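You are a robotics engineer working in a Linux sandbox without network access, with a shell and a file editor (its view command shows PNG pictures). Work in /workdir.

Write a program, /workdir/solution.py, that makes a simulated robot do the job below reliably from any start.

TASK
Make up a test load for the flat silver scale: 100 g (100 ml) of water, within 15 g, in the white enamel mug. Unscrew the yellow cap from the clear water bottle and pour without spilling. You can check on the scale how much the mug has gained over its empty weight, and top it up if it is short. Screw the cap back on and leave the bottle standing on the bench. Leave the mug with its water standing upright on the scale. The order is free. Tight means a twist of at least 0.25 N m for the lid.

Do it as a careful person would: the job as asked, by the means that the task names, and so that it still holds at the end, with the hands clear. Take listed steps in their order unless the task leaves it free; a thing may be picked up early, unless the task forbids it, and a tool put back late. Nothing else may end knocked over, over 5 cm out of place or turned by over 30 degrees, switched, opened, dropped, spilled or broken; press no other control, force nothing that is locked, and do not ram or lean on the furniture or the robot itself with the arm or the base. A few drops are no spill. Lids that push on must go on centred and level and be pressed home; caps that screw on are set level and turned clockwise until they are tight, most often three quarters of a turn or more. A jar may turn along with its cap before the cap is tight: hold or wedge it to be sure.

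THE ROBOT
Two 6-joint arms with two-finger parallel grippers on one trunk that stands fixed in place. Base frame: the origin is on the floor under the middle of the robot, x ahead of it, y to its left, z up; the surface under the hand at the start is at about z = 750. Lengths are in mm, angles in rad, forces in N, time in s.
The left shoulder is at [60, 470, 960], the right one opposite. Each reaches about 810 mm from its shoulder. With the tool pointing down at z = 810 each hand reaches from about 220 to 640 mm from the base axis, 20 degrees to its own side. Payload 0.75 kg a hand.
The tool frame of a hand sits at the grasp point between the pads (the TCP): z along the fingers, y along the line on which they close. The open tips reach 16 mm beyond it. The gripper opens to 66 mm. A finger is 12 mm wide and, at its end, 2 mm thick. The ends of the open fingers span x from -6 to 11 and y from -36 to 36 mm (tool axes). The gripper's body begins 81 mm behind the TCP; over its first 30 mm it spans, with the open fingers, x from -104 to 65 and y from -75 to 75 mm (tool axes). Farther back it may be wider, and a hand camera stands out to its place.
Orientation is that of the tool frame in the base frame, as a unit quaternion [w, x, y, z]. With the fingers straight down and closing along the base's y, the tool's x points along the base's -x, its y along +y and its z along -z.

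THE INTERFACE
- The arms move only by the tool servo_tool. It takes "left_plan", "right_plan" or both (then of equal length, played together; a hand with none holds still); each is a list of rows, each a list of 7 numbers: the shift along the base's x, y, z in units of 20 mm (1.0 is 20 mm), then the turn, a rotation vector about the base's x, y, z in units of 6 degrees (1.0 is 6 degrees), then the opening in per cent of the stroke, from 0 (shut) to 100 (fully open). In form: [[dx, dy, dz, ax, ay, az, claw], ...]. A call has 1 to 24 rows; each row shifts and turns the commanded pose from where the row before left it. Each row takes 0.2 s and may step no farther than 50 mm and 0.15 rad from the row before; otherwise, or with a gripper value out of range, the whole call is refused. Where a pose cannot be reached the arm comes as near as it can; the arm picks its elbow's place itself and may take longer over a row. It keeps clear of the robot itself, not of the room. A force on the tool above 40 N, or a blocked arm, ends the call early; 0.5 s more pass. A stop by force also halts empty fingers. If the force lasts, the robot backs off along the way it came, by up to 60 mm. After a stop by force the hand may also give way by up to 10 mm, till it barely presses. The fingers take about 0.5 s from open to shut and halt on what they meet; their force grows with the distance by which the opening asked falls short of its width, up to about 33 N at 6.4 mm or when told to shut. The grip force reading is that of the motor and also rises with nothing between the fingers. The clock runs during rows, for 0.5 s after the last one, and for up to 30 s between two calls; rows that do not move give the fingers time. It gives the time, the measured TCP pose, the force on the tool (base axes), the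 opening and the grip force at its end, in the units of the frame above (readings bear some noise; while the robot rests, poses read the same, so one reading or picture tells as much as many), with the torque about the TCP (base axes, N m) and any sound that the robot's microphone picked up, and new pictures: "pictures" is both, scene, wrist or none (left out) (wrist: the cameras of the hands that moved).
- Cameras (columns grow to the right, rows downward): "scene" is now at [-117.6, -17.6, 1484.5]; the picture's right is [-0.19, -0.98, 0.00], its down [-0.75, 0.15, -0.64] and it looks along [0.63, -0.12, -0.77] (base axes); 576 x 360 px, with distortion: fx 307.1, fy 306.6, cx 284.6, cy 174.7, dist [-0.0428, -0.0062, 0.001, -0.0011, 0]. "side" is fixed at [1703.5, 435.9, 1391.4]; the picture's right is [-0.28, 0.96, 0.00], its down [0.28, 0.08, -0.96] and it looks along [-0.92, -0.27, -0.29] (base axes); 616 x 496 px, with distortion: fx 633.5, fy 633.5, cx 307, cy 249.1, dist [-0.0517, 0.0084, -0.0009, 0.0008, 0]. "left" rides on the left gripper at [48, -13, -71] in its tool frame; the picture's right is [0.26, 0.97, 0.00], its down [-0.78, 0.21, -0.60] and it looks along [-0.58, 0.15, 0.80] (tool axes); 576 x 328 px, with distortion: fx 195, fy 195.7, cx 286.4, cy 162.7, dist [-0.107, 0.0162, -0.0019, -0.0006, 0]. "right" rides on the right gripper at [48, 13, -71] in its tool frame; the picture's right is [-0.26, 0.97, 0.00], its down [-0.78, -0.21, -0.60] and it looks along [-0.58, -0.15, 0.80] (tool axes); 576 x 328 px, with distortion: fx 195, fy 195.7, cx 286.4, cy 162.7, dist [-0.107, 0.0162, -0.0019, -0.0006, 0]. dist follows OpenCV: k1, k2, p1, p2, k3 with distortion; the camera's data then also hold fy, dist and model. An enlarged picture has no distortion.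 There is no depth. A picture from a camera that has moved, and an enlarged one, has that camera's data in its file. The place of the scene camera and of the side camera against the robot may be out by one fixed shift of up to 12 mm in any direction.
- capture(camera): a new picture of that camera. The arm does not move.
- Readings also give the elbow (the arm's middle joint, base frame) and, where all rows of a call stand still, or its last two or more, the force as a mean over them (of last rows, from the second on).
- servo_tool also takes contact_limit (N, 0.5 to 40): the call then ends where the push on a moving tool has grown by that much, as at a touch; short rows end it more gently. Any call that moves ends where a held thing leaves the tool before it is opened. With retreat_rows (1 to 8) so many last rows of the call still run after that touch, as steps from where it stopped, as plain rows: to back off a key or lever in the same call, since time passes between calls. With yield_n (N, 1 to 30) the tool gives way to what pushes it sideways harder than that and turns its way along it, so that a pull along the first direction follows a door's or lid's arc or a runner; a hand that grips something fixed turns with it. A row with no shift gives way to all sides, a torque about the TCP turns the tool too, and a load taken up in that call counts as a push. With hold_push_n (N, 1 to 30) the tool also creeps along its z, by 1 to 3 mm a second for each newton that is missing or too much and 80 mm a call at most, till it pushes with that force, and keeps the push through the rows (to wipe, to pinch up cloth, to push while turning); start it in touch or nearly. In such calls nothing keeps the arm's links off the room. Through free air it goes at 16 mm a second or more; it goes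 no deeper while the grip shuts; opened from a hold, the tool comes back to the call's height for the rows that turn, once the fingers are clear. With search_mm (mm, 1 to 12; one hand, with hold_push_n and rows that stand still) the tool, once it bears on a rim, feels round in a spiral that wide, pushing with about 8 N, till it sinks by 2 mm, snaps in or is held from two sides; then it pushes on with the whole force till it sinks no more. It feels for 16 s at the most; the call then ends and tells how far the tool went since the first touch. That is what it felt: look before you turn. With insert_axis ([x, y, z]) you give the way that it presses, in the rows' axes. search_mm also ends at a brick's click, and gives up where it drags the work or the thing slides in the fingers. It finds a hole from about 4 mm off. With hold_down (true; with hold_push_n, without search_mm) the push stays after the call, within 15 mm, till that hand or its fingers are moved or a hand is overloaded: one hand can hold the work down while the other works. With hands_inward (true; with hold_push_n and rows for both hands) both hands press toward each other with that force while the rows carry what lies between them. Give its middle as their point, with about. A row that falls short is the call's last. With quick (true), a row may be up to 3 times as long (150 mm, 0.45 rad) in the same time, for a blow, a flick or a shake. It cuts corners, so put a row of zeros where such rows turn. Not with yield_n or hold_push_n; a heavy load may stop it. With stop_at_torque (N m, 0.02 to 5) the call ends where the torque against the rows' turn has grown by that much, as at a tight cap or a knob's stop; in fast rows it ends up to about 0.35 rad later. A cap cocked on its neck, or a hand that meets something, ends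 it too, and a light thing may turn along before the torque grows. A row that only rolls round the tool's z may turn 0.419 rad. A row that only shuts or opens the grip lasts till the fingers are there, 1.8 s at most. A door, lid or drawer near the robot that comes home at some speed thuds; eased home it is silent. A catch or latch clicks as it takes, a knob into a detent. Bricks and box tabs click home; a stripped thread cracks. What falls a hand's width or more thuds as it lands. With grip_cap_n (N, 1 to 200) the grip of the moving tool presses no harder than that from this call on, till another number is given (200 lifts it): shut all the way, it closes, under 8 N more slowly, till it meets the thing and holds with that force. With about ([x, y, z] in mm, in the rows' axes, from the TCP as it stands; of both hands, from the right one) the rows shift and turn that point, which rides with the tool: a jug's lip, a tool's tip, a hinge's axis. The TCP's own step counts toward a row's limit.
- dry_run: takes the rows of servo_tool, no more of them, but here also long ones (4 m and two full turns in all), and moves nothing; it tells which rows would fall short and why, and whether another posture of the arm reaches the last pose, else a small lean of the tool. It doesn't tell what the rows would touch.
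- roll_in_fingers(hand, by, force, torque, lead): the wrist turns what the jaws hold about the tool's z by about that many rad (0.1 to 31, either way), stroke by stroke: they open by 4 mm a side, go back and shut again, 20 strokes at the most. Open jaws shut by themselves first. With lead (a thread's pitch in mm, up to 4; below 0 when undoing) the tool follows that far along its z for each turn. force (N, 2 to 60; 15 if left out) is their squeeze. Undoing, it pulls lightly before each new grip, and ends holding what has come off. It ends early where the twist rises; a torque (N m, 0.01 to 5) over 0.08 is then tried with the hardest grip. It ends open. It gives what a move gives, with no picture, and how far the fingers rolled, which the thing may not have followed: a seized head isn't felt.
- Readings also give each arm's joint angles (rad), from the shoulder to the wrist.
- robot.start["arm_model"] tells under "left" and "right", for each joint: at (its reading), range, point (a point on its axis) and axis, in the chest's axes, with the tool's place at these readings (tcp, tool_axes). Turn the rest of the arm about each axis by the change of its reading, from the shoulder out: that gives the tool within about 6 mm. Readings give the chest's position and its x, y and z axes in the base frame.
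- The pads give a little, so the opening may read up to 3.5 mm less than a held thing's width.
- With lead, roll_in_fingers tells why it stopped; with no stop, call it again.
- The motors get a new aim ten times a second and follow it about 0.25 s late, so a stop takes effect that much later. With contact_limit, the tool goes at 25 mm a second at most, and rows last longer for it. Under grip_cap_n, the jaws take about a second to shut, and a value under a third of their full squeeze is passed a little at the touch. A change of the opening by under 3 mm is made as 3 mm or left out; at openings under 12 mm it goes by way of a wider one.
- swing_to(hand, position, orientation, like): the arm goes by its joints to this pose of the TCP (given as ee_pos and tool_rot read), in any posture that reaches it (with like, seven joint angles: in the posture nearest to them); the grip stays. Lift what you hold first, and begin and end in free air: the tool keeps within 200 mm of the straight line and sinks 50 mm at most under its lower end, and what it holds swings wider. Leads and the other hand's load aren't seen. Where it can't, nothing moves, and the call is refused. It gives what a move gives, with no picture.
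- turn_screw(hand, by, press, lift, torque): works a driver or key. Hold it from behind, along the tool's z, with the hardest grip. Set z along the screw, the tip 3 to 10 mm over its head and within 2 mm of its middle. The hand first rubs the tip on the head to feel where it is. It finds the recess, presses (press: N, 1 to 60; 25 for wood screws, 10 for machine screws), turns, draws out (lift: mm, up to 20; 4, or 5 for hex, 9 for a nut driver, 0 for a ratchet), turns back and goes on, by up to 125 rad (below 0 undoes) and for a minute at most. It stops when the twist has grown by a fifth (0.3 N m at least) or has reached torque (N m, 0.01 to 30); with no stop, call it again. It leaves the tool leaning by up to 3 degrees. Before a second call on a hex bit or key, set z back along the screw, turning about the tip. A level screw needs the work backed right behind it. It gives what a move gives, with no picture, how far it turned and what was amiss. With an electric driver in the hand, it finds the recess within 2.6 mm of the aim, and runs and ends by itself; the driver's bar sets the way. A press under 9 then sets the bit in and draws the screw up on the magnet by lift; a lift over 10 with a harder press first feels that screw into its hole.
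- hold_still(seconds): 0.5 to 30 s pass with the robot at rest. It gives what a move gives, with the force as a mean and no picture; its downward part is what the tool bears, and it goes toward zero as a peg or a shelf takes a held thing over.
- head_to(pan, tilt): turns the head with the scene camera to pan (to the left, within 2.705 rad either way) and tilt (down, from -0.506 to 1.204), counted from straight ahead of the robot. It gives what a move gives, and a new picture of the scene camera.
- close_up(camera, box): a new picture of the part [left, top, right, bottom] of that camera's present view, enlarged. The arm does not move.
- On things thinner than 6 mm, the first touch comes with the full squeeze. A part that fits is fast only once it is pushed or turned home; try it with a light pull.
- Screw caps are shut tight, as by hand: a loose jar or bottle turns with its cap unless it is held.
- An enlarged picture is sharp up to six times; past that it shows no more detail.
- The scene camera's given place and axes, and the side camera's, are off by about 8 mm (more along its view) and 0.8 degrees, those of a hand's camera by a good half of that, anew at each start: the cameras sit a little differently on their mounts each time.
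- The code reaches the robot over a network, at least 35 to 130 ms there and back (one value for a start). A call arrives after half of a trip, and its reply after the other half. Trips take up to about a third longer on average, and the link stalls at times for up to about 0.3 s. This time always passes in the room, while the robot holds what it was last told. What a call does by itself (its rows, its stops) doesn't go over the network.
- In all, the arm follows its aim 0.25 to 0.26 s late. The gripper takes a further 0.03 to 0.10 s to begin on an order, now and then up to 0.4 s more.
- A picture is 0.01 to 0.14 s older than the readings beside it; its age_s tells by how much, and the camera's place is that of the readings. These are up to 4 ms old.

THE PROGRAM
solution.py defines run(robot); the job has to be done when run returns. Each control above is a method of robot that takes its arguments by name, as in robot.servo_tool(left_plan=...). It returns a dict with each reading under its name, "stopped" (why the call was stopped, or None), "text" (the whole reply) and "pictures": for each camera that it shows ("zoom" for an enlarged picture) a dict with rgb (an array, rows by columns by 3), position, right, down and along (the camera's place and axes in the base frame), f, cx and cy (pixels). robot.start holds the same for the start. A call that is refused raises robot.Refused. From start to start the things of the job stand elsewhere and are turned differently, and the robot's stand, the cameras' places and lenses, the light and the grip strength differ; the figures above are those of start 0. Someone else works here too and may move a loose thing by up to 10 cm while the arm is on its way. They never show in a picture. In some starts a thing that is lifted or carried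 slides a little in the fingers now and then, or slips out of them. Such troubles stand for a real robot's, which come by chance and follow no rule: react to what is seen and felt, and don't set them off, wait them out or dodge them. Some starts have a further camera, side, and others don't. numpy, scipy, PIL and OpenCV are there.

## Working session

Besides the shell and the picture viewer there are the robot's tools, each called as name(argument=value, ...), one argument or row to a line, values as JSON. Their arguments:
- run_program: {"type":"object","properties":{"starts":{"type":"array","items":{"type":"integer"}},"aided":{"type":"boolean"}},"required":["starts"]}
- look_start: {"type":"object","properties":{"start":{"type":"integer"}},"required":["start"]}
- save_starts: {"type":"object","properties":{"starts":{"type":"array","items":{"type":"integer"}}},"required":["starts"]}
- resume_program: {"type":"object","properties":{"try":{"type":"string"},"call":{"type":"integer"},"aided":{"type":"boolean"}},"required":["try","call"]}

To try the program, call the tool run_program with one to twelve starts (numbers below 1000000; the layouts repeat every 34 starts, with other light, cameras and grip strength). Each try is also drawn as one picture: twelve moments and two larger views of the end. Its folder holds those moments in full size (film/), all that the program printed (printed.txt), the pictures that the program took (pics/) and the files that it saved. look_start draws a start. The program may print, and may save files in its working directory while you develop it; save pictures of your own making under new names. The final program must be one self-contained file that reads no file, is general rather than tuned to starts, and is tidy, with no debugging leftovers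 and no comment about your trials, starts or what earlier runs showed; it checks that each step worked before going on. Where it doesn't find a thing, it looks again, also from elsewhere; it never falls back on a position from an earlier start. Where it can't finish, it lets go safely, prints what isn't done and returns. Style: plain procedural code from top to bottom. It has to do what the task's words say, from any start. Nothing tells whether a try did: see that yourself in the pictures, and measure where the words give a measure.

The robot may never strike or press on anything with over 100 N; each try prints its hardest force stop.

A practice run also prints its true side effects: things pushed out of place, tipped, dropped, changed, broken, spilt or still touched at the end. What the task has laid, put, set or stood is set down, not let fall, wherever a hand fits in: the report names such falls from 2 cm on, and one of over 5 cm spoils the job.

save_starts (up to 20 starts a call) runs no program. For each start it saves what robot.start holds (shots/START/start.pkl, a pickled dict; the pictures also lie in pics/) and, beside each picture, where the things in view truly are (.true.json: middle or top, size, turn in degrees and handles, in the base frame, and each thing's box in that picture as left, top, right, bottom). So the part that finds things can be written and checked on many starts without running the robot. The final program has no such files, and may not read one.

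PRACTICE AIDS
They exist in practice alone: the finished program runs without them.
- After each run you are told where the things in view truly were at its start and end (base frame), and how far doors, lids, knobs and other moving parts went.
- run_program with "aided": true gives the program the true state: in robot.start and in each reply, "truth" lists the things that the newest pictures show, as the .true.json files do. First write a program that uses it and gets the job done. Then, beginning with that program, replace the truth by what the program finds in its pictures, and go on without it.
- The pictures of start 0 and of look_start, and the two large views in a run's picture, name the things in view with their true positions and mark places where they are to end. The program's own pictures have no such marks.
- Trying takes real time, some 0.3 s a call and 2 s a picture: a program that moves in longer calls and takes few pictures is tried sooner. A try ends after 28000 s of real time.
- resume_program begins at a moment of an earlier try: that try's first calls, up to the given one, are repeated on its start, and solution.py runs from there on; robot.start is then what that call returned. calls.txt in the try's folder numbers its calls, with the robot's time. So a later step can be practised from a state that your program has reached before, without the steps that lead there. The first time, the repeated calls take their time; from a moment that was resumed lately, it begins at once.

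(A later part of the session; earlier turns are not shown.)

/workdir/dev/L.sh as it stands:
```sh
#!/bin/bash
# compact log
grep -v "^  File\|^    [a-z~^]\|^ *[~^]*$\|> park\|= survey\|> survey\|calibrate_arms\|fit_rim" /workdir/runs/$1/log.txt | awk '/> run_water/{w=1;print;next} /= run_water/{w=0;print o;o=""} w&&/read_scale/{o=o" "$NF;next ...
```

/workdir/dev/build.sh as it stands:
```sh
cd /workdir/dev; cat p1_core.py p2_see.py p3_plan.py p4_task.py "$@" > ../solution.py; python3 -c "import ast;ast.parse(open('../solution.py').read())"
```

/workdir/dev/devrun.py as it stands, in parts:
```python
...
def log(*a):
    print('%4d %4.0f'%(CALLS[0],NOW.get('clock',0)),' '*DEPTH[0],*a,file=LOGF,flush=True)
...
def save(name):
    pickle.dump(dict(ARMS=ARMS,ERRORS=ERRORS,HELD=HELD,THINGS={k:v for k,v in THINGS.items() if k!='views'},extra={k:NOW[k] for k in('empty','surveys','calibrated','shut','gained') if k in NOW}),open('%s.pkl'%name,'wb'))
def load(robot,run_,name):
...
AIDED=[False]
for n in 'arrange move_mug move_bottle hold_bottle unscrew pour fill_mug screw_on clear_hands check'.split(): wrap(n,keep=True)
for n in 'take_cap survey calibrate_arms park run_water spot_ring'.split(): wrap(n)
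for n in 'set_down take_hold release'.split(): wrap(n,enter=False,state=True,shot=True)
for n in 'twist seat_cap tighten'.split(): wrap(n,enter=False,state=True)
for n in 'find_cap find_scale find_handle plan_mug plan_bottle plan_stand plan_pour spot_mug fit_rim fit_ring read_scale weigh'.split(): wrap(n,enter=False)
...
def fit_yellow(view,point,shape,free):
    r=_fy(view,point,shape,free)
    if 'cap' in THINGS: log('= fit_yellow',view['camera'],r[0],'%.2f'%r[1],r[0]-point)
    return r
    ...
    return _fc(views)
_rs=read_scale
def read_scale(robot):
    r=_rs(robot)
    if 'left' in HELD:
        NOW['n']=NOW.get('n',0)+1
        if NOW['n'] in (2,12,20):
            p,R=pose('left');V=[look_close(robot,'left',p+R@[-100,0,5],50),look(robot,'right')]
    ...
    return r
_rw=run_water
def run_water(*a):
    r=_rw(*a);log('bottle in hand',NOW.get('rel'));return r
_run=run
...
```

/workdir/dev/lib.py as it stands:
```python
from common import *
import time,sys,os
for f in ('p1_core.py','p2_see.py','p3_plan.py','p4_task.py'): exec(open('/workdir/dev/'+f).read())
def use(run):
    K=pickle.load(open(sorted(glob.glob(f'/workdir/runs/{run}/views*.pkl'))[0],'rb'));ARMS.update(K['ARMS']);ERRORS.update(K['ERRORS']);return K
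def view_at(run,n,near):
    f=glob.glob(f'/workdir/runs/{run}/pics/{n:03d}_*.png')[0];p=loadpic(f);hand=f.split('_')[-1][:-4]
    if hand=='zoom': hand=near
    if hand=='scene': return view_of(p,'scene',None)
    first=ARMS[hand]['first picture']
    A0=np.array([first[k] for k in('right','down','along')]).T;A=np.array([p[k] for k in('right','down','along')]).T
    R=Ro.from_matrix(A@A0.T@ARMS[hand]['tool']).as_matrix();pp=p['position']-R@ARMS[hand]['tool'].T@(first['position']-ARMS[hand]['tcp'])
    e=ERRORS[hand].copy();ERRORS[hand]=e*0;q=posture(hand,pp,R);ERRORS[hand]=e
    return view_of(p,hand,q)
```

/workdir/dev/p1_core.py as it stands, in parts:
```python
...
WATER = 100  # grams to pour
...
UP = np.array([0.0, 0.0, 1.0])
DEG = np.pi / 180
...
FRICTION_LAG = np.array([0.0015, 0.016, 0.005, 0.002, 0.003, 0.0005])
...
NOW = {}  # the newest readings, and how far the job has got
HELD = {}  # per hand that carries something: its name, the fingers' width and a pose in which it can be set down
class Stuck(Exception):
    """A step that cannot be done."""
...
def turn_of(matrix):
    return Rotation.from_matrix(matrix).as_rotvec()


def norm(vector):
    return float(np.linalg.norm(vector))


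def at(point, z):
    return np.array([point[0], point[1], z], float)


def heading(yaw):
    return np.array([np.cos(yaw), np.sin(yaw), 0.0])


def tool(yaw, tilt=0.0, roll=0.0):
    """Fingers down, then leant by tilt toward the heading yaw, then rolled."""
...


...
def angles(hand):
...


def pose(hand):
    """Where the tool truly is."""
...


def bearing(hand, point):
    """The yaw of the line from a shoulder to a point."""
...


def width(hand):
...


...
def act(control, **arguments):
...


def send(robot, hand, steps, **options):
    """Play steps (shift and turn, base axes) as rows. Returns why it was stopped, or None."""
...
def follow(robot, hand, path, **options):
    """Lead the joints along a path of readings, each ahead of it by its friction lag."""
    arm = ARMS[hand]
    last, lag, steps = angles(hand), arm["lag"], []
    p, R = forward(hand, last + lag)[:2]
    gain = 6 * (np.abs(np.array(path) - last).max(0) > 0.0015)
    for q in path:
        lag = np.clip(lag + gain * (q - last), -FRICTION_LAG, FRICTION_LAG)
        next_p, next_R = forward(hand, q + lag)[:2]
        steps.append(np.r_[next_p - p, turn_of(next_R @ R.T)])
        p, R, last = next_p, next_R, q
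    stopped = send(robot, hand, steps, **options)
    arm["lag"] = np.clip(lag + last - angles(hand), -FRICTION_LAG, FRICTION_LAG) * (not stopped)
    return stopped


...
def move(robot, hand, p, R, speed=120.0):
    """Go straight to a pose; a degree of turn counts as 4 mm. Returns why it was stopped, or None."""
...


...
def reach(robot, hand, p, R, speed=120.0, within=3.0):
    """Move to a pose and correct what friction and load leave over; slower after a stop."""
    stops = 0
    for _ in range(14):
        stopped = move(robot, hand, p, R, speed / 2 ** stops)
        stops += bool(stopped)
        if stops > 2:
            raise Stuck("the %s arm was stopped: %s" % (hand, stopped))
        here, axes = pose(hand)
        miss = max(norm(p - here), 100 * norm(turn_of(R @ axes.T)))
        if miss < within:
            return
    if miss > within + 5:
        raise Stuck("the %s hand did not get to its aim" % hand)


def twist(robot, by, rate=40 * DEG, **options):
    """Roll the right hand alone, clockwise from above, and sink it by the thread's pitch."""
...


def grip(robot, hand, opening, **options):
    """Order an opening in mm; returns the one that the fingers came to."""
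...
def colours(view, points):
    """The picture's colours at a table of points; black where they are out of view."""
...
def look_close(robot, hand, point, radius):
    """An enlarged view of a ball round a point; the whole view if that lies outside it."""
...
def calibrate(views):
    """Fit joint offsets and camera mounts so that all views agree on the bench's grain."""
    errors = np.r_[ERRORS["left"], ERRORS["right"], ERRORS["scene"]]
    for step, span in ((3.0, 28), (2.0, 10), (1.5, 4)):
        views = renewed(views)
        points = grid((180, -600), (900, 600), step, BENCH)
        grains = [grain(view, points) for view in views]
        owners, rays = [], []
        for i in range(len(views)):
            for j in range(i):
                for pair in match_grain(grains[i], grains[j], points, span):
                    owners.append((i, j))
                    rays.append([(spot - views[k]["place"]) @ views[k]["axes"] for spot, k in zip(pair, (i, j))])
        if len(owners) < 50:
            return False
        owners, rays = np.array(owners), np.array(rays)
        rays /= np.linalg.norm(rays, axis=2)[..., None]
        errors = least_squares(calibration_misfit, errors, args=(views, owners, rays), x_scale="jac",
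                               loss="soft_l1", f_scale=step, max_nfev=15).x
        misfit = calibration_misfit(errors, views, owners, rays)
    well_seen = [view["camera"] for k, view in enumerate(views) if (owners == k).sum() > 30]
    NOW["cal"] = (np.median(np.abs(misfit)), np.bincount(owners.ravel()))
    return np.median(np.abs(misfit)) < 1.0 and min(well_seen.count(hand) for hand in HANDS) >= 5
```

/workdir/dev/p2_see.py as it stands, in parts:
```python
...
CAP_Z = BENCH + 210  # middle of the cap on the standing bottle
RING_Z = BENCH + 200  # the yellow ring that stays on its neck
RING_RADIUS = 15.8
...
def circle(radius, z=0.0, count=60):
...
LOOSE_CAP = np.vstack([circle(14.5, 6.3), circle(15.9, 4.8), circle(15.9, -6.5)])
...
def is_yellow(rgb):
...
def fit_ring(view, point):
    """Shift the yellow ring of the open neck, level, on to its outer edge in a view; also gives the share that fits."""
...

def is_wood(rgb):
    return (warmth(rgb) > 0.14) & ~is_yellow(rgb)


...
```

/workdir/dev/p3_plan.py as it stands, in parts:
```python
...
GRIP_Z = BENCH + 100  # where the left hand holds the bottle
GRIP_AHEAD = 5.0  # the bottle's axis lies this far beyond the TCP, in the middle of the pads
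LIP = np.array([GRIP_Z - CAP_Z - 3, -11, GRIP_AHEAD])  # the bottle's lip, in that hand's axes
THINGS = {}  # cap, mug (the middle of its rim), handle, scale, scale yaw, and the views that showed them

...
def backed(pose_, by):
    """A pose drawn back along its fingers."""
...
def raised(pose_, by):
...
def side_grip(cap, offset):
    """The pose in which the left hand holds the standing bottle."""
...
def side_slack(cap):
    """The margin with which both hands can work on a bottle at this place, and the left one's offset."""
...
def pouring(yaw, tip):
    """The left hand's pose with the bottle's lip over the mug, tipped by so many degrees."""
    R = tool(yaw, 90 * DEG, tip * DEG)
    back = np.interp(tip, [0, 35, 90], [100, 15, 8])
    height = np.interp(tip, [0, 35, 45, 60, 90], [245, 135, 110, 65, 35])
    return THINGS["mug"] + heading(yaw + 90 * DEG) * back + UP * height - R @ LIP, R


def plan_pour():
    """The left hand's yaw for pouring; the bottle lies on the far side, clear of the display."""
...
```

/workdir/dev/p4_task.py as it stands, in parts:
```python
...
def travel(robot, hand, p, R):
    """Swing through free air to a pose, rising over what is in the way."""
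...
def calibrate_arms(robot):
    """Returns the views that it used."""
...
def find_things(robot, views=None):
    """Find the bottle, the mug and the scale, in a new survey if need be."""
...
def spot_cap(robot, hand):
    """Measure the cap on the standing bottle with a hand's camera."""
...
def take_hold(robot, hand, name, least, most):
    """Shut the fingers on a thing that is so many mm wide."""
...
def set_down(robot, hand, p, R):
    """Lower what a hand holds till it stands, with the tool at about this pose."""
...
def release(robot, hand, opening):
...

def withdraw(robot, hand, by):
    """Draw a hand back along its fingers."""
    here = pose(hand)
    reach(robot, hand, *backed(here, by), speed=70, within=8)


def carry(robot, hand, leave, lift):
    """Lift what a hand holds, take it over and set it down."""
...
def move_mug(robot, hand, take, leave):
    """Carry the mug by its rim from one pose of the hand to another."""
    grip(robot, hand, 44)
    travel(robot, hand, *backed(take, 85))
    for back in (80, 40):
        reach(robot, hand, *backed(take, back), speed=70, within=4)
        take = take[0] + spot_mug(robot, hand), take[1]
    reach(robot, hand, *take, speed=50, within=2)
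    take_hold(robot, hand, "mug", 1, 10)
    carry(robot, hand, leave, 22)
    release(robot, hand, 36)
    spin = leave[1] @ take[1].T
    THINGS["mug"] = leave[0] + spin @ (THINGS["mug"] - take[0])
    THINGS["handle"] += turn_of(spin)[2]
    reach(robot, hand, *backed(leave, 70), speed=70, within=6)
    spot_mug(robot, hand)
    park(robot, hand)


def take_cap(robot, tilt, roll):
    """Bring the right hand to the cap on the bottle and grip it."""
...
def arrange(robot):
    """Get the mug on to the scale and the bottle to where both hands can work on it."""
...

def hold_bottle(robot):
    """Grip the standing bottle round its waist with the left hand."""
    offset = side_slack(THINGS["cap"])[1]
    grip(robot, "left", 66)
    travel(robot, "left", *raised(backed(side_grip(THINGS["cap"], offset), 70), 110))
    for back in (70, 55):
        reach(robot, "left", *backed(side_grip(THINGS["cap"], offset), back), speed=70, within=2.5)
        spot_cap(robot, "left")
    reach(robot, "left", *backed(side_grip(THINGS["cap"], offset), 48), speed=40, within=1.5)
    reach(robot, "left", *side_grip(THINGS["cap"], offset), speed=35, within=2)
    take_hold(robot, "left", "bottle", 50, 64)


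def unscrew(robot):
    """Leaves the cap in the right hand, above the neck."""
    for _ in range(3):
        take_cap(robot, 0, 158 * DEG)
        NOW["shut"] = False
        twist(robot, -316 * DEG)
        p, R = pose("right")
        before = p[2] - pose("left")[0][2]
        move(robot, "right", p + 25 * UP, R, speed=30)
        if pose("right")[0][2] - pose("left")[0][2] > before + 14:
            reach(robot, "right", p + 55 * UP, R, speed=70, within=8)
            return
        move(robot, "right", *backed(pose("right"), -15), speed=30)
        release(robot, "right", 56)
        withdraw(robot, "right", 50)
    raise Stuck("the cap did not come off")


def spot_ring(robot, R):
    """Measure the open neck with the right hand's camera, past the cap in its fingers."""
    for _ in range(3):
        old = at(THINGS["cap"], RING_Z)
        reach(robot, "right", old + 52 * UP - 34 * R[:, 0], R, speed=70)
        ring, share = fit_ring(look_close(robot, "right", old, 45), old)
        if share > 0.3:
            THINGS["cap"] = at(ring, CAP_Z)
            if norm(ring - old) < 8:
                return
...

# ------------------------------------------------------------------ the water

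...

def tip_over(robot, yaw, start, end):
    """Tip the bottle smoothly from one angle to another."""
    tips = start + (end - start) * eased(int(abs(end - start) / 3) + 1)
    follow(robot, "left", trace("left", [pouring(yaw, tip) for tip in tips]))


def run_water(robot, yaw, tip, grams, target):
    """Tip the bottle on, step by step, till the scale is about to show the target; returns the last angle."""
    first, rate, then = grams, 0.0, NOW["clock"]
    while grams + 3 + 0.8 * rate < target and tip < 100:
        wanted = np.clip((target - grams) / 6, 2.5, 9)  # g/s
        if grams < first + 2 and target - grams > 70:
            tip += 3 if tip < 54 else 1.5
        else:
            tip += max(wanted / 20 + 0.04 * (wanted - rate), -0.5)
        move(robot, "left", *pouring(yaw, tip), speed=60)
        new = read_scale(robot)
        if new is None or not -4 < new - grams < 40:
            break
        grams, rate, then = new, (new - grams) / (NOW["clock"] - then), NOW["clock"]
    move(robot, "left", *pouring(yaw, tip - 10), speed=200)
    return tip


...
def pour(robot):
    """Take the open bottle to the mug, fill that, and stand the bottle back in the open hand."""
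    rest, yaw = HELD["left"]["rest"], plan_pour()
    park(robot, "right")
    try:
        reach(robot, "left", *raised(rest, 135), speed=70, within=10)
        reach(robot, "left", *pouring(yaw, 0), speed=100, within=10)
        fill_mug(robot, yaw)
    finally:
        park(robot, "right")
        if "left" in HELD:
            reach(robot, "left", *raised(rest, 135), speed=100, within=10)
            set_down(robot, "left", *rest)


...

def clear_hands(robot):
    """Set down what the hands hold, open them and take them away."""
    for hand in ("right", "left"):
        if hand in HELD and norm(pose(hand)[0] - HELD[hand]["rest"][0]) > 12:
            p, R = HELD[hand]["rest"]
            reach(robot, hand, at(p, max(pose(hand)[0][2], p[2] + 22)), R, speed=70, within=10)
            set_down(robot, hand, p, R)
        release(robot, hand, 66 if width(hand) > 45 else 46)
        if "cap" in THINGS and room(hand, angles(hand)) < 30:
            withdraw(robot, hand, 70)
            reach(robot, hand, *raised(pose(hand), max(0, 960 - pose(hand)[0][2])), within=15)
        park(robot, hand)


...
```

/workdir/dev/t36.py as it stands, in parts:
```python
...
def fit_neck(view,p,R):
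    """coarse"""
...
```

```bash
cd /workdir/dev; python3 t36.py | sed 's/  */ /g' | awk -F'|' '{split($1,a," "); print a[1], $2}'; grep -H "bottle in hand" ../runs/02[12]*/log.txt | sed 's/  */ /g' | cut -c9-; cat t34.py; python3 t34.py | tail -40
```

```text
start1/neck0154  [4.5 2. 3. ] 0.81 0.1s
start1/neck0177  [6. 2. 3.] 0.90 0.1s
start1/neck0195  [0. 2. 5.2] 0.76 0.1s
start10/neck0251  [-5. 2. -7.] 0.67 0.1s
start10/neck0274  [ 2.5 0.5 -9.5] 0.86 0.1s
start10/neck0292  [ 2.4 0.5 -9.9] 0.86 0.1s
start12/neck0287  [ 3. 2. -2.2] 0.90 0.1s
start12/neck0310  [ 6. 0.5 -3.8] 0.90 0.1s
start12/neck0328  [ 3. 2. -3.] 0.90 0.1s
start13/neck0146  [3. 1.2 9.8] 0.62 0.1s
start13/neck0169  [ 3.5 0.5 10. ] 0.86 0.1s
start13/neck0187  [7.5 0.5 8.2] 0.81 0.1s
start2/neck0197  [-0.5 2. 3. ] 0.62 0.1s
start2/neck0220  [-0.6 2. 3.6] 0.48 0.1s
start2/neck0238  [-6.5 1.2 5.2] 0.52 0.1s
start21/neck0184  [0.5 0.5 2.5] 0.76 0.1s
start21/neck0207  [0. 0.5 2.2] 0.71 0.1s
start21/neck0225  [1.5 0.5 1.5] 0.81 0.1s
start22/neck0154  [-1.5 0.5 3. ] 0.57 0.1s
start22/neck0177  [-5. -0.5 3.5] 0.48 0.1s
start22/neck0195  [-5.7 2.3 3.6] 0.52 0.1s
start5/neck0194  [-2.2 2.8 3. ] 0.76 0.1s
start5/neck0217  [2.5 2. 2. ] 0.81 0.1s
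start5/neck0235  [-2.6 2. 3. ] 0.81 0.1s
start6/neck0153  [0. 2. 3.] 0.81 0.1s
start6/neck0176  [7.5 0.5 0. ] 0.67 0.1s
start6/neck0194  [-2.5 0.2 3.2] 0.62 0.1s
start7/neck0153  [-6. 2.8 10.5] 0.62 0.1s
start7/neck0176  [-2. 2. 9.5] 0.81 0.1s
start7/neck0194  [-7.5 2. 11.2] 0.71 0.1s
start8/neck0157  [-6.8 1.2 2.2] 0.38 0.1s
start8/neck0180  [-4.5 0.5 1.5] 0.48 0.1s
start8/neck0198  [-1.5 0.5 -0.8] 0.57 0.1s
start9/neck0226  [-9.8 0.5 -7.5] 0.62 0.1s
start9/neck0249  [-6.5 0.5 -8. ] 0.62 0.1s
start9/neck0267  [-3.2 -1. -9.4] 0.62 0.1s
021_start11/log.txt: 278 332 bottle in hand [-6.3 3. 13.2]
021_start17/log.txt: 283 326 bottle in hand [-7.7 -2.5 5.9]
021_start3/log.txt: 233 263 bottle in hand [-7.5 -1.5 5.5]
021_start4/log.txt: 269 336 bottle in hand [-6.3 0.5 8.1]
022_start1/log.txt: 240 260 bottle in hand [-2.9 -0.8 -1.3]
022_start10/log.txt: 337 384 bottle in hand [-10.3 0.7 6.1]
022_start12/log.txt: 371 444 bottle in hand [-1.4 1.8 4.7]
022_start13/log.txt: 226 256 bottle in hand [ 2.8 2.5 15.4]
022_start2/log.txt: 279 342 bottle in hand [-5.4 1.8 9.4]
022_start21/log.txt: 268 295 bottle in hand [-12.7 -0.6 0.5]
022_start22/log.txt: 242 262 bottle in hand [-6.6 0.3 -1.6]
022_start5/log.txt: 282 350 bottle in hand [-10.1 -3.4 8.1]
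022_start6/log.txt: 239 263 bottle in hand [2.3 0.1 0.8]
022_start7/log.txt: 243 260 bottle in hand [-4.9 0.4 17.8]
022_start8/log.txt: 245 263 bottle in hand [-4.5 -0.4 4.3]
022_start9/log.txt: 306 382 bottle in hand [-4.7 -1.1 5.8]
import re,glob,numpy as np
np.set_printoptions(precision=1,suppress=True,linewidth=200)
V=lambda l:[np.array(x.split(),float) for x in re.findall(r'\[([-\d\. ]+)\]',l)]
for f in sorted(glob.glob('../runs/02[2-3]*/log.txt')):
    goal=None;on=False
    for l in open(f):
        if '> screw_on' in l: on=True
        if '> clear_hands' in l: on=False
        if not on: continue
        if 'fit_ring' in l: ring=V(l)[1];prev=V(l)[0];goal=None
        if 'fit_yellow' in l: d=V(l)[1]
        if 'reach right' in l and V(l)[0][2]<986: goal=V(l)[0]-[0,0,14];miss=V(l)[1]
        if '= seat_cap' in l:
            p=V(l)[0];g=ring-d+[0,0,16.4]
            print(f[8:-8].ljust(12),'ring',ring[:2],'cap',d,'miss',miss if goal is not None else '','goal-g',(goal-g) if goal is not None else '','end-g',p-g,'True' in l,'F',V(l)[1])
        if '= tighten' in l: print(' '*60,'tight-ring',(V(l)[0]-ring)[:2],V(l)[1],l.split('->')[1][:13])
022_start1   ring [317.2 -97.4] cap [ 2.1 -1.1  1.9] miss [0.1 0.4 0.2] goal-g [0. 0. 0.] end-g [1.1 2.2 6.3] False F [ 7. 12. 28.]
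022_start1   ring [316.1 -97.3] cap [ 1.6 -0.6  2.1] miss [-0.   0.7  0.2] goal-g [0. 0. 0.] end-g [1.9 1.9 6.8] False F [10. 13. 30.]
022_start1   ring [315.4 -98.3] cap [ 1.9 -0.1  3.7] miss [0.6 0.2 0.3] goal-g [0. 0. 0.] end-g [0.7 1.6 1.8] True F [ 3.  1. 16.]
                                                             tight-ring [-1.2  0.3] [-2. -4. 13.]  (4.65 True) 
022_start10  ring [322.  -98.1] cap [ 0.5 -1.6 -2.4] miss [-0.5  0.5  0.2] goal-g [-0.1  0.1  0. ] end-g [ 1.2  1.6 10.7] False F [ 6. 10. 36.]
022_start10  ring [322.  -99.7] cap [-0.4 -1.5 -2.6] miss [ 0.5 -0.1 -0.2] goal-g [0. 0. 0.] end-g [1.1 0.4 0.9] True F [ 8.  8. 19.]
                                                             tight-ring [0.2 1.6] [ 1. -1. 16.]  (4.64 True) 
022_start12  ring [ 315.5 -105.5] cap [ 1.8 -0.5  1.6] miss [-0.5 -1.4  0.3] goal-g [0.  0.1 0. ] end-g [1.8 0.5 0.8] True F [ 5.  8. 22.]
                                                             tight-ring [0.5 0. ] [-2. -8. 11.]  (4.64 True) 
022_start12  ring [ 321.  -109.5] cap [ 2.9 -0.2 -3.9] miss [ 0.4  0.5 -0.3] goal-g [0.  0.1 0. ] end-g [2.4 0.5 2.5] True F [ 6.  7. 21.]
                                                             tight-ring [ 0.1 -2.4] [ 2. -1. 19.]  (5.60 False)
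                                                             tight-ring [ 0.  -0.2] [-1. -4. -0.]  (3.95 True) 
022_start13  ring [387.2 -95.1] cap [-1.6 -1.4 -2.5] miss [-0.4  0.5 -0. ] goal-g [ 0. -0.  0.] end-g [ 1.5 -0.9  1.6] True F [ 2.  2. 18.]
                                                             tight-ring [1.8 0.5] [ 2.  2. 18.]  (4.65 True) 
022_start2   ring [ 310.3 -103.7] cap [ 1.1 -0.3  0.4] miss [-0.5  0.5 -0.3] goal-g [0.1 0.  0. ] end-g [2.  0.1 0.6] True F [ 4.  3. 19.]
                                                             tight-ring [0.4 0.2] [ 6.  2. 17.]  (4.65 True) 
022_start21  ring [318.  -95.8] cap [ 1.   0.6 -0.7] miss [0.2 0.2 0.5] goal-g [ 0. -0.  0.] end-g [1.5 2.1 6.1] False F [ 5.  6. 30.]
022_start21  ring [317.4 -96.9] cap [ 1.   0.5 -0.9] miss [-0.4  0.3  0.2] goal-g [0. 0. 0.] end-g [0.6 1.  0.4] True F [ 5.  9. 19.]
                                                             tight-ring [ 1.  -1.9] [-0. -2. 12.]  (4.65 True) 
022_start5   ring [319.2 -92.1] cap [2.3 0.2 1.9] miss [-0.4  0.3  0.3] goal-g [0. 0. 0.] end-g [ 2.1 -0.1  2.5] True F [ 9. 12. 21.]
                                                             tight-ring [-0.9 -2.7] [ 0. -3. 13.]  (4.65 True) 
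022_start6   ring [318.9 -98.9] cap [ 0.2 -1.1 -5.6] miss  goal-g  end-g [ 1.4 -0.7  0.6] True F [ 6.  7. 18.]
                                                             tight-ring [ 1.4 -0.5] [ 0. -6. 15.]  (4.64 True) 
022_start7   ring [ 319.5 -103. ] cap [ 2.7 -0.4  1.7] miss [-0.1 -0.3  0.3] goal-g [0. 0. 0.] end-g [1.4 1.2 5.4] False F [ 6.  6. 28.]
022_start7   ring [ 320.  -103.8] cap [ 1.6 -0.   2.3] miss [-0.3 -0.2 -0.4] goal-g [0.1 0.1 0. ] end-g [1.4 0.6 0.3] True F [ 6.  6. 20.]
                                                             tight-ring [ 2.1 -0.6] [ 4.  2. 15.]  (4.64 True) 
022_start8   ring [343.9 -98.3] cap [-0.5 -0.4 -2.2] miss [-0.4  0.5  0.4] goal-g [-0.1 -0.   0. ] end-g [1.7 0.1 1.9] True F [ 7.  8. 18.]
                                                             tight-ring [0.8 0.8] [ 2.  1. 10.]  (5.05 True) 
022_start9   ring [ 305.  -103.1] cap [ 1.4 -0.5 -4.1] miss [-0.9  0.8  0.5] goal-g [0. 0. 0.] end-g [ 0.8  0.4 -0.5] True F [ 7.  9. 22.]
                                                             tight-ring [-0.3  0.2] [ 4.  4. 18.]  (4.83 True) 
023_start22  ring [ 327.4 -101.8] cap [1.6 1.1 2.7] miss [-0.7  0.3  0.1] goal-g [ 0. -0.  0.] end-g [ 1.  -0.3  1.4] True F [ 8.  9. 20.]
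                                                             tight-ring [ 0.3 -2.8] [ 6.  4. 17.]  (4.64 True) 
```

```bash
cd /workdir/dev; ./L.sh 022_start22 190 | sed -n '/> screw_on/,$p' | head -70; ./L.sh 022_start12 190 | sed -n '/> pour/,/> unscrew/p' | head -60
```

```text
 260 291 > screw_on 
 261 293 = release left 66 -> None @[323.9 -92.2 849. ] w66.0 F[0. -2. -2.] T0.03
 264 300 > spot_ring [tilt0]
 267 302 TRUTH lid [290 -113 1000] y33 t0
 267 302 = fit_ring .. [326. -100.2 950. ] -> ([326.3 -101.4 950. ] 0.65) 
 269 304 = take_hold left bottle 50 64 -> None @[324.6 -97.4 848.4] w58.7 F[-8. 12. 9.] T0.12
 270 304 > spot_ring [tilt0]
 272 305 TRUTH lid [289 -116 1000] y33 t1
 272 305 = fit_ring .. [326.3 -101.4 950. ] -> ([327.5 -101.7 950. ] 0.60) 
 273 305 = fit_yellow right [297.4 -117.6 1001.3] 0.81 [1.6 0.7 2.8]
 289 318 reach right [326. -102.4 977.6] calls 14 miss [0.9 -2.9 -12.3] F [4. 7. 20.]
 289 318 ! seat_cap Stuck the right hand did not get to its aim
 289 318 ! screw_on Stuck the right hand did not get to its aim
 289 318 > clear_hands 
 290 320 = release right 46 -> None @[326.8 -108.6 951.3] w46.0 F[1. -1. 4.] T-0.02
 291 320 TRUTH bottle [319 -101 857] y83 t1 | lid [320 -103 963] y33 t1
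 297 331 = release left 66 -> None @[325. -98.6 847.9] w66.0 F[0. 1. 1.] T-0.01
 298 331 TRUTH lid [318 -100 963] y33 t0
 334 384 = find_cap .. -> ([326. -104. 960.] 4.37) 
 334 384 = find_scale .. -> ([568. 296. 768.] 0.00 3.52) 
 334 384 = find_mug ([317.5 -98. 828. ] 0.29) 
 334 384 = find_mug ([584.5 292. 846. ] 0.80) 
 334 384 = find_handle .. [584.5 292. 846. ] -> 5.93 
 334 384 > arrange 
 334 384 = plan_stand -> [326. -104. 960.] 
 334 384 > hold_bottle 
 341 409 = fit_yellow left [326.3 -98.9 960. ] 0.67 [0.3 5.1 0. ]
 344 411 = fit_yellow left [326.6 -99.4 960. ] 0.67 [-0.8 4.3 0. ]
 349 415 reach left [315.6 -52. 850. ] calls 5 miss [0.2 0.5 -1. ] F [4. -8. -12.]
 351 419 = take_hold left bottle 50 64 -> None @[326.1 -99.1 852.2] w59.4 F[-6. 11. 8.] T0.04
 352 419 TRUTH bottle [321 -106 857] y96 t0 | lid [321 -106 963] y46 t0
 352 419 > unscrew 
 352 419 > take_cap 0 2.76
 357 426 = fit_yellow right [329.7 -110.3 960. ] 1.00 [2.1 -6.6 0. ]
 359 427 = fit_yellow right [329.4 -110.2 960. ] 1.00 [-0.2 0.1 0. ]
 363 431 = take_hold right cap 26 35 -> None @[330.6 -109.7 964.7] w29.9 F[-6. -7. 0.] T0.01
 366 437 STOP stopped in row 10 (right hand): the held thing left the tool; the commanded pose is now the measured one
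 366 440 ! twist Stuck the cap slipped out of the right hand
 366 440 ! unscrew Stuck the cap slipped out of the right hand
 366 440 > clear_hands 
 367 441 = release right 46 -> None @[342.8 -115.4 965.7] w45.8 F[-0. -1. -0.] T-0.01
 368 441 TRUTH bottle [318 -106 858] y95 t4 | lid [312 -103 964] y47 t4
 372 450 = release left 66 -> None @[325.1 -100.1 852.6] w66.0 F[-2. 4. 1.] T-0.05
 373 450 TRUTH bottle [322 -109 857] y96 t1 | lid [320 -110 963] y48 t1
 378 458 TRUTH bottle [323 -103 856] y111 t0 | lid [323 -103 963] y63 t0
 407 500 = find_cap .. -> ([332. -108. 960.] 4.58) 
 407 500 = find_scale .. -> ([568. 296. 768.] -0.03 3.54) 
 407 500 = find_mug ([323.5 -105.5 828. ] 0.32) 
 407 500 = find_mug ([584.5 292. 846. ] 0.77) 
 407 500 = find_handle .. [584.5 292. 846. ] -> 5.93 
 407 500 > arrange 
 407 500 = plan_stand -> [320. -90. 960.] 
 407 500 > move_bottle [320. -90. 960.]
 407 500 = plan_bottle [320. -90. 960.] -> (38.69 0.26) 
 407 500 > take_cap 0.26 0
 411 520 = fit_yellow right [332.6 -102.6 960. ] 1.00 [0.6 5.4 0. ]
 415 522 = fit_yellow right [333.2 -102.9 960. ] 0.83 [0.6 -0.3 0. ]
 418 526 = take_hold right cap 26 35 -> None @[333.5 -102.6 962.9] w28.6 F[0. -0. 7.] T0.05
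 428 534 = set_down right [320. -90. 964.] [tilt15] -> None @[320.9 -88.8 975.5] w28.6 F[3. 7. 18.] T0.09
 429 534 TRUTH bottle [321 -107 854] y112 t0 | lid [311 -89 975] y66 t1
 430 534 TEXT heard: thud
 430 535 = release right 56 -> None @[321.3 -90.2 975.7] w55.4 F[4. 8. 22.] T-0.02
 431 535 TRUTH bottle [327 -111 855] y112 t4 | lid [208 -117 757] y140 t180
 434 538 TRUTH bottle [321 -107 856] y111 t0
 434 538 = fit_yellow right [330.8 -107. 960. ] 0.50 [10.8 -17. 0. ]
 434 538 ! move_bottle Stuck the bottle is not where it was
 434 538 ! arrange Stuck the bottle is not where it was
 434 538 > clear_hands 
 435 539 = release right 66 -> None @[312.8 -100.7 1017.5] w65.6 F[2. 4. -4.] T-0.02
 438 543 = release left 66 -> None @[316.1 400.1 1070.3] w66.0 F[2. 0. -0.] T-0.01
 136 191 > pour 
 136 191 = plan_pour -> -0.44 
 139 199 STOP stopped in row 8 (left hand): the held thing left the tool; the commanded pose is now the measured one
 139 201 reach left [317.3 -85.8 984.9] calls 1 miss [0.7 -4.3 -28.1] F [-0. -0. 0.]
 140 202 ! pour Stuck the bottle slipped out of the left hand
 140 202 > screw_on 
 141 204 = release left 66 -> None @[317.9 -90.1 957.2] w66.1 F[-0. -1. 1.] T0.07
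 142 204 TRUTH bottle [320 -103 857] y115 t0 | lid [320 -397 1055] y-138 t4
 144 211 > spot_ring [tilt0]
 148 213 TRUTH lid [293 -110 999] y58 t4
 148 213 = fit_ring .. [319.1 -95. 950. ] -> ([318.7 -105.4 950. ] 0.68) 
 150 214 TRUTH lid [292 -121 1000] y58 t4
 150 214 = fit_ring .. [318.7 -105.4 950. ] -> ([318.8 -105.6 950. ] 0.72) 
 155 222 reach left [317.7 -100.8 850. ] calls 5 miss [-1. -0.1 0.7] F [6. -10. -10.]
 156 224 = take_hold left bottle 50 64 -> None @[316.9 -100.9 851.3] w58.6 F[4. -6. -6.] T-0.04
 157 224 > spot_ring [tilt0]
 159 224 = fit_ring .. [318.8 -105.6 950. ] -> ([315.5 -105.5 950. ] 0.54) 
 160 224 = fit_yellow right [291.7 -123. 999.5] 0.88 [1.8 -0.5 1.6]
 175 237 reach right [313.7 -104.9 978.8] calls 14 miss [-0.5 -1.4 0.3] F [-3. -4. -6.]
 179 241 = seat_cap [tilt0] -> True @[315.5 -104.5 965.6] w29.9 F[5. 8. 22.] T0.04
 181 249 = twist 4.36 -> None @[316.7 -106. 962. ] w29.9 F[-5. -11. 10.] T0.21
 182 250 = twist 0.10 -> None @[317. -106.2 962. ] w29.9 F[-2. -6. 12.] T0.33
 183 250 = twist 0.10 -> None @[316.3 -105.7 962. ] w29.9 F[-2. -8. 11.] T0.49
 184 251 = twist 0.10 -> None @[316. -105.5 961.1] w29.9 F[-2. -8. 11.] T0.62
 184 251 = tighten -> (4.64 True) @[316. -105.5 961.1] w29.9 F[-2. -8. 11.] T0.62
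 185 253 = release right 56 -> None @[314.8 -104.7 952.6] w56.0 F[2. 2. 5.] T0.03
 186 253 TRUTH bottle [318 -102 857] y115 t0 | lid [317 -103 960] y153 t0
 188 254 = fit_yellow right [317.7 -105.6 960. ] 1.00 [2.2 -0.1 0. ]
 188 254 > clear_hands 
 189 256 = release right 66 -> None @[313.9 -103. 1001.7] w65.8 F[2. 2. -7.] T0.03
 194 263 = release left 66 -> None @[316. -100.6 854.6] w66.1 F[0. 1. -4.] T0.03
 200 272 TRUTH lid [319 -101 960] y158 t0
 231 316 = find_cap .. -> ([320. -100. 960.] 4.68) 
 231 316 = find_scale .. -> ([430. 124. 768.] 0.00 4.00) 
 231 316 = find_mug ([469. 125.5 828. ] 0.45) 
 231 316 = find_mug ([460. 133. 846.] 1.44) 
 231 316 = find_handle .. [460. 133. 846.] -> 4.89 
 231 316 > arrange 
 231 316 = plan_stand -> [320. -100. 960.] 
 231 316 > hold_bottle 
 238 341 = fit_yellow left [317.7 -98.8 960. ] 0.71 [-2.3 1.2 0. ]
 241 343 = fit_yellow left [317.6 -98.7 960. ] 0.73 [-0.4 1.7 0. ]
 247 348 reach left [306.7 -48.7 850. ] calls 6 miss [0.6 -0.1 0.5] F [-0. 2. -7.]
 249 352 = take_hold left bottle 50 64 -> None @[317. -95. 851.3] w58.9 F[-4. 8. 7.] T-0.07
 250 352 > unscrew 
 271 380 > pour 
 271 380 = plan_pour -> -0.44 
 278 397 > fill_mug -0.44
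 280 401 TRUTH bottle [505 235 979] y171 t1 | lid [263 -46 1055] y-34 t48
 281 401 = find_mug ([458. 132.5 846. ] 0.62) [460. 133. 846.]
 283 402 TRUTH lid [263 -44 950] y-33 t47
 283 402 = read_scale -> 140 
 285 404 = read_scale -> 140 
 287 404 = weigh -> 140 
 288 407 > run_water -0.44 30 140 240
 140 140 140 140 140 140 140 140 140 140 140 140 140 140 140 140 140 140 140 140 140 140 140 140 143 152 161 168 176 186 195 202 207 214 221 227 231 234 236
 371 444 = run_water -> 83.21 
 371 444 bottle in hand [-1.4 1.8 4.7]
 372 444 TRUTH bottle [510 242 881] y159 t73
 372 444 = read_scale -> 234 
```

```bash
cd /workdir/dev; mkdir -p old; cp p1_core.py p2_see.py p3_plan.py p4_task.py devrun.py old/
python3 - <<'EOF'
import re
def sub(f,a,b):
    s=open(f).read(); assert s.count(a)==1,(f,a,s.count(a)); open(f,'w').write(s.replace(a,b))
# reach
sub('p1_core.py','''    stops = 0
    for _ in range(14):
        stopped = move(robot, hand, p, R, speed / 2 ** stops)
        stops += bool(stopped)
        if stops > 2:
            raise Stuck("the %s arm was stopped: %s" % (hand, stopped))
        here, axes = pose(hand)
        miss = max(norm(p - here), 100 * norm(turn_of(R @ axes.T)))
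        if miss < within:
            return
    if miss > within + 5:
        raise Stuck("the %s hand did not get to its aim" % hand)
''','''    stops = 0
    for attempt in range(14):
        stopped = move(robot, hand, p, R, speed / 2 ** stops)
        stops += bool(stopped)
        if stops > 2:
            raise Stuck("the %s arm was stopped: %s" % (hand, stopped))
        here, axes = pose(hand)
        if max(norm(p - here), 100 * norm(turn_of(R @ axes.T))) < within + 0.7 * max(attempt - 5, 0):
            return
    raise Stuck("the %s hand did not get to its aim" % hand)
''')
sub('p1_core.py','''    gain = 6 * (np.abs(np.array(path) - last).max(0) > 0.0015)
    for q in path:
        lag = np.clip(lag + gain * (q - last), -FRICTION_LAG, FRICTION_LAG)''','''    lengths = np.abs(np.array(path) - last).max(0)
    for q in path:
        lag = np.clip(lag + 6 * (lengths > 0.0015) * (q - last), -FRICTION_LAG, FRICTION_LAG)''')
sub('p1_core.py','''    arm["lag"] = np.clip(lag + last - angles(hand), -FRICTION_LAG, FRICTION_LAG) * (not stopped)
''','''    lag = lag + (last - angles(hand)) * (lengths < 0.06)  # after a long way, what is left over is sag
    arm["lag"] = np.clip(lag, -FRICTION_LAG, FRICTION_LAG) * (not stopped)
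''')
sub('p1_core.py','''    NOW["cal"] = (np.median(np.abs(misfit)), np.bincount(owners.ravel()))
''','')
# neck
sub('p2_see.py','''def is_wood(rgb):''','''def fit_neck(view, ring, R):
    """How far the ring of a bottle in a hand with axes R lies from its usual place, and how well it shows there."""
    arc = circle(RING_RADIUS, count=36)
    arc = arc[arc[:, 0] > -3, ::-1] * [0, 1, -1]
    shifts = np.array(list(itertools.product(np.arange(-12, 36, 1.5), np.arange(-4, 5, 1.5), np.arange(-30, 31, 1.5))))
    on, beside = [is_yellow(colours(view, ring + (shifts[:, None] + points) @ R.T)).mean(1)
                  for points in (0.97 * arc, 1.2 * arc - [2, 0, 0])]
    score = on - beside
    return shifts[score > score.max() - 0.06].mean(0), float(score.max())


def is_wood(rgb):''')
sub('p3_plan.py','''THINGS = {}  # cap, mug (the middle of its rim), handle, scale, scale yaw, and the views that showed them''',
'''RING = np.array([GRIP_Z - RING_Z, 0, GRIP_AHEAD])  # and the middle of the ring on its neck
THINGS = {}  # cap, mug (the middle of its rim), handle, scale, scale yaw, and the views that showed them''')
sub('p3_plan.py','''- R @ LIP, R''','''- R @ (LIP + NOW["slid"]), R''')
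sub('p4_task.py','''    carry(robot, hand, leave, 22)
    release(robot, hand, 36)''','''    carry(robot, hand, leave, 32)
    release(robot, hand, 36)''')
s=open('p4_task.py').read()
a=s.index('def hold_bottle(robot):');b=s.index('# ------------------------------------------------------------------ the water')
s=s[:a]+'''def hold_bottle(robot):
    """Grip the standing bottle round its waist with the left hand."""
    offset = side_slack(THINGS["cap"])[1]
    grip(robot, "left", 66)
    travel(robot, "left", *raised(backed(side_grip(THINGS["cap"], offset), 70), 140))
    spot_cap(robot, "left")
    for back in (70, 55):
        reach(robot, "left", *backed(side_grip(THINGS["cap"], offset), back), speed=70, within=2.5)
        spot_cap(robot, "left")
    reach(robot, "left", *backed(side_grip(THINGS["cap"], offset), 48), speed=40, within=1.5)
    reach(robot, "left", *side_grip(THINGS["cap"], offset), speed=35, within=2)
    take_hold(robot, "left", "bottle", 50, 64)


def lift_cap(robot):
    """Pull lightly on the cap; says whether it came off the bottle."""
    p, R = pose("right")
    before = p[2] - pose("left")[0][2]
    move(robot, "right", p + 22 * UP, R, speed=30)
    came_off = pose("right")[0][2] - pose("left")[0][2] > before + 13
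    if came_off:
        reach(robot, "right", p + 55 * UP, R, speed=70, within=8)
    else:
        move(robot, "right", pose("right")[0] - 10 * UP, R, speed=30)
    return came_off


def unscrew(robot):
    """Leaves the cap in the right hand, above the neck."""
    for strokes in ([316], [60] * 5, [60] * 5):
        take_cap(robot, 0, 158 * DEG)
        NOW["shut"] = False
        for stroke in strokes:
            twist(robot, -stroke * DEG)
            if lift_cap(robot):
                return
        release(robot, "right", 56)
        withdraw(robot, "right", 50)
    raise Stuck("the cap did not come off")


def over_neck(R):
    """The pose from which the right hand's camera sees the open neck past the cap in its fingers."""
    return at(THINGS["cap"], RING_Z + 52) - 44 * R[:, 0], R


def spot_ring(robot, R):
    """Measure where the open bottle stands."""
    for _ in range(3):
        old = at(THINGS["cap"], RING_Z)
        reach(robot, "right", *over_neck(R), speed=70)
        ring, share = fit_ring(look_close(robot, "right", old, 45), old)
        if share > 0.3:
            THINGS["cap"] = at(ring, CAP_Z)
            if norm(ring - old) < 8:
                return
    raise Stuck("the bottle's neck was not found")


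def seat_cap(robot, R, nudge):
    """Set the cap on the neck; says whether it sank over it."""
    spot_ring(robot, R)
    p, axes = pose("right")
    guess = p + 4 * axes[:, 2]
    cap, share = fit_yellow(look_close(robot, "right", guess, 26), guess, LOOSE_CAP, np.eye(3))
    if share < 0.4:
        raise Stuck("the cap does not sit right in the fingers")
    goal = THINGS["cap"] + nudge + 2.4 * UP - R @ axes.T @ (cap - p)
    hover = max(goal[2] + 16, CAP_Z + 28)
    reach(robot, "right", at(goal, hover + 12), R, speed=50)
    reach(robot, "right", at(goal, hover), R, speed=40, within=1.2)
    for height in np.r_[np.linspace(hover, goal[2] + 6, 4)[1:], goal[2] + 1, goal[2] - 2]:
        move(robot, "right", at(goal, height), R, speed=20)
        if pose("right")[0][2] > max(height, goal[2]) + 6:
            return False
    send(robot, "right", [np.r_[-2 * UP, 0, 0, 0]] * 2)
    return pose("right")[0][2] < goal[2] + 3


def tighten(robot):
    """Turn the cap clockwise till it is tight or the wrist is at its end; returns the turn and whether it is tight."""
    first = angles("right")[5]
    twist(robot, 250 * DEG, stop_at_torque=0.35)
    while True:
        tight = abs(NOW["right_ft_torque"][2]) > 0.55
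        if tight or angles("right")[5] > 162 * DEG:
            return angles("right")[5] - first, tight
        twist(robot, 6 * DEG)


def finish_cap(robot, tight):
    """Let go of the cap on its thread, and take it anew for as long as it is not tight."""
    for _ in range(3):
        release(robot, "right", 56)
        withdraw(robot, "right", 50)
        spot_cap(robot, "right")
        if tight:
            NOW["shut"] = True
            return
        take_cap(robot, 0, -156 * DEG)
        tight = tighten(robot)[1]
    raise Stuck("the cap did not get tight")


def screw_on(robot):
    """Put the cap in the right hand on the open bottle, with the left one holding that, and tighten it."""
    put_back(robot, "left")
    R = tool(bearing("right", THINGS["cap"]), 0, -156 * DEG)
    travel(robot, "right", *over_neck(R))
    spot_ring(robot, R)
    reach(robot, "left", *backed((at(THINGS["cap"], GRIP_Z), pose("left")[1]), GRIP_AHEAD), speed=30, within=2)
    take_hold(robot, "left", "bottle", 50, 64)
    act(robot.hold_still, seconds=2)
    for attempt in range(8):
        if seat_cap(robot, R, 1.5 * (attempt > 1) * heading(2.4 * attempt)):
            seated = pose("right")[0][2]
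            turned, tight = tighten(robot)
            if turned > 200 * DEG and (tight or pose("right")[0][2] < seated - 2):
                finish_cap(robot, tight)
                return
            twist(robot, -turned)
        reach(robot, "right", pose("right")[0] + 35 * UP, R, speed=40, within=8)
    raise Stuck("the cap did not go on the neck")


def shut_bottle(robot):
    """Screw down a cap that lies loose on the neck or is only partly on its thread."""
    hold_bottle(robot)
    take_cap(robot, 0, -156 * DEG)
    if lift_cap(robot):
        screw_on(robot)
    else:
        finish_cap(robot, tighten(robot)[1])
    clear_hands(robot)


'''+s[b:]
open('p4_task.py','w').write(s)
sub('p4_task.py','''def withdraw(robot, hand, by):''','''def put_back(robot, hand):
    """Set what a hand holds down where it was taken, and open the hand."""
    if hand in HELD and norm(pose(hand)[0] - HELD[hand]["rest"][0]) > 15:
        p, R = HELD[hand]["rest"]
        reach(robot, hand, at(p, max(pose(hand)[0][2], p[2] + 22)), R, speed=100, within=10)
        set_down(robot, hand, p, R)
    release(robot, hand, 46 if hand in HELD and width(hand) < 20 else 66)


def withdraw(robot, hand, by):''')
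sub('p4_task.py','''        if hand in HELD and norm(pose(hand)[0] - HELD[hand]["rest"][0]) > 12:
            p, R = HELD[hand]["rest"]
            reach(robot, hand, at(p, max(pose(hand)[0][2], p[2] + 22)), R, speed=70, within=10)
            set_down(robot, hand, p, R)
        release(robot, hand, 66 if width(hand) > 45 else 46)
''','''        put_back(robot, hand)
''')
sub('p4_task.py','''def tip_over(robot, yaw, start, end):''','''def spot_neck(robot):
    """See how far the bottle has slid in the left hand."""
    p, R = pose("left")
    shift, strength = fit_neck(look_close(robot, "left", p + R @ RING, 50), p + R @ RING, R)
    if strength > 0.45:
        NOW["slid"] = (NOW["slid"] + shift) / 2


def tip_over(robot, yaw, start, end):''')
sub('p4_task.py','''            tip += 3 if tip < 54 else 1.5
''','''            tip += 3 if tip < 54 else 1.5
            if tip % 6 < 1.5:
                spot_neck(robot)
''')
sub('p4_task.py','''    rest, yaw = HELD["left"]["rest"], plan_pour()
''','''    NOW["slid"] = np.zeros(3)
    rest, yaw = HELD["left"]["rest"], plan_pour()
''')
sub('p4_task.py','''    clear_hands(robot)
    find_things(robot, None if NOW["calibrated"] else calibrate_arms(robot))
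    arrange(robot)
    short = NOW["gained"] < WATER - 10
    if short or not NOW["shut"]:
        hold_bottle(robot)
        unscrew(robot)
        try:
            if short:
                pour(robot)
        finally:
''','''    if not NOW["shut"] and "right" in HELD and norm(pose("right")[0] - THINGS["cap"]) > 20:
        screw_on(robot)
    clear_hands(robot)
    find_things(robot, None if NOW["calibrated"] else calibrate_arms(robot))
    if not NOW["shut"]:
        shut_bottle(robot)
    arrange(robot)
    if NOW["gained"] < WATER - 10:
        hold_bottle(robot)
        unscrew(robot)
        try:
            pour(robot)
        finally:
''')
s=open('devrun.py').read()
a=s.index('_rs=read_scale');b=s.index('_rw=run_water')
s=s[:a]+'''_rs=read_scale
def read_scale(robot):
    r=_rs(robot)
    if 'water bottle' in TRUE and 'left' in HELD: p,R=pose('left');NOW['rel']=R.T@(TRUE['water bottle'][:3]-p)
    return r
'''+s[b:]
s=s.replace("log('bottle in hand',NOW.get('rel'))","log('bottle in hand',NOW.get('rel'),'slid',NOW['slid'])")
s=s.replace("pour fill_mug screw_on clear_hands check'","pour fill_mug screw_on clear_hands check shut_bottle'").replace("'twist seat_cap tighten'","'twist seat_cap tighten lift_cap'")
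s=s.replace("'calibrated','shut','gained')","'calibrated','shut','gained','slid')")
open('devrun.py','w').write(s)
EOF
sed -n '/^def pour(robot)/,/^def check/p' p4_task.py; grep -n "put_back" -A7 p4_task.py | head -12
```

```text
def pour(robot):
    """Take the open bottle to the mug, fill that, and stand the bottle back in the open hand."""
    NOW["slid"] = np.zeros(3)
    rest, yaw = HELD["left"]["rest"], plan_pour()
    park(robot, "right")
    try:
        reach(robot, "left", *raised(rest, 135), speed=70, within=10)
        reach(robot, "left", *pouring(yaw, 0), speed=100, within=10)
        fill_mug(robot, yaw)
    finally:
        park(robot, "right")
        if "left" in HELD:
            reach(robot, "left", *raised(rest, 135), speed=100, within=10)
            set_down(robot, "left", *rest)


# -------------------------------------------------------------------- the job

def clear_hands(robot):
    """Set down what the hands hold, open them and take them away."""
    for hand in ("right", "left"):
        put_back(robot, hand)
        if "cap" in THINGS and room(hand, angles(hand)) < 30:
            withdraw(robot, hand, 70)
            reach(robot, hand, *raised(pose(hand), max(0, 960 - pose(hand)[0][2])), within=15)
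        park(robot, hand)


def check(robot):
127:def put_back(robot, hand):
128-    """Set what a hand holds down where it was taken, and open the hand."""
129-    if hand in HELD and norm(pose(hand)[0] - HELD[hand]["rest"][0]) > 15:
130-        p, R = HELD[hand]["rest"]
131-        reach(robot, hand, at(p, max(pose(hand)[0][2], p[2] + 22)), R, speed=100, within=10)
132-        set_down(robot, hand, p, R)
133-    release(robot, hand, 46 if hand in HELD and width(hand) < 20 else 66)
134-
--
326:    put_back(robot, "left")
327-    R = tool(bearing("right", THINGS["cap"]), 0, -156 * DEG)
328-    travel(robot, "right", *over_neck(R))
```

```bash
cd /workdir/dev
python3 - <<'EOF'
def sub(f,a,b):
    s=open(f).read(); assert s.count(a)==1,(f,a,s.count(a)); open(f,'w').write(s.replace(a,b))
sub('p4_task.py','''    release(robot, hand, 46 if hand in HELD and width(hand) < 20 else 66)
''','''    release(robot, hand, 66)
''')
sub('p4_task.py','''    """Take the open bottle to the mug, fill that, and stand the bottle back in the open hand."""''','''    """Take the open bottle to the mug, fill that, and bring the bottle back over its place."""''')
sub('p4_task.py','''            reach(robot, "left", *raised(rest, 135), speed=100, within=10)
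            set_down(robot, "left", *rest)
''','''            reach(robot, "left", *raised(rest, 135), speed=100, within=10)
''')
sub('p4_task.py','''        move(robot, "right", at(goal, height), R, speed=20)
        if pose("right")[0][2] > max(height, goal[2]) + 6:
            return False
    send(robot, "right", [np.r_[-2 * UP, 0, 0, 0]] * 2)
''','''        move(robot, "right", at(goal, height), R, speed=20)
    if pose("right")[0][2] < goal[2] + 6:
        send(robot, "right", [np.r_[-2 * UP, 0, 0, 0]] * 2)
''')
sub('p4_task.py','''    reach(robot, "left", *backed((at(THINGS["cap"], GRIP_Z), pose("left")[1]), GRIP_AHEAD), speed=30, within=2)
    take_hold''','''    hold = backed((at(THINGS["cap"], GRIP_Z), pose("left")[1]), GRIP_AHEAD)
    if pose("left")[0][2] > GRIP_Z + 35:  # the bottle has slipped down through the fingers
        withdraw(robot, "left", 60)
        reach(robot, "left", *backed(hold, 60), speed=70, within=2)
    reach(robot, "left", *hold, speed=30, within=2)
    take_hold''')
EOF
sh build.sh devrun.py
```

```text
(no output)
```

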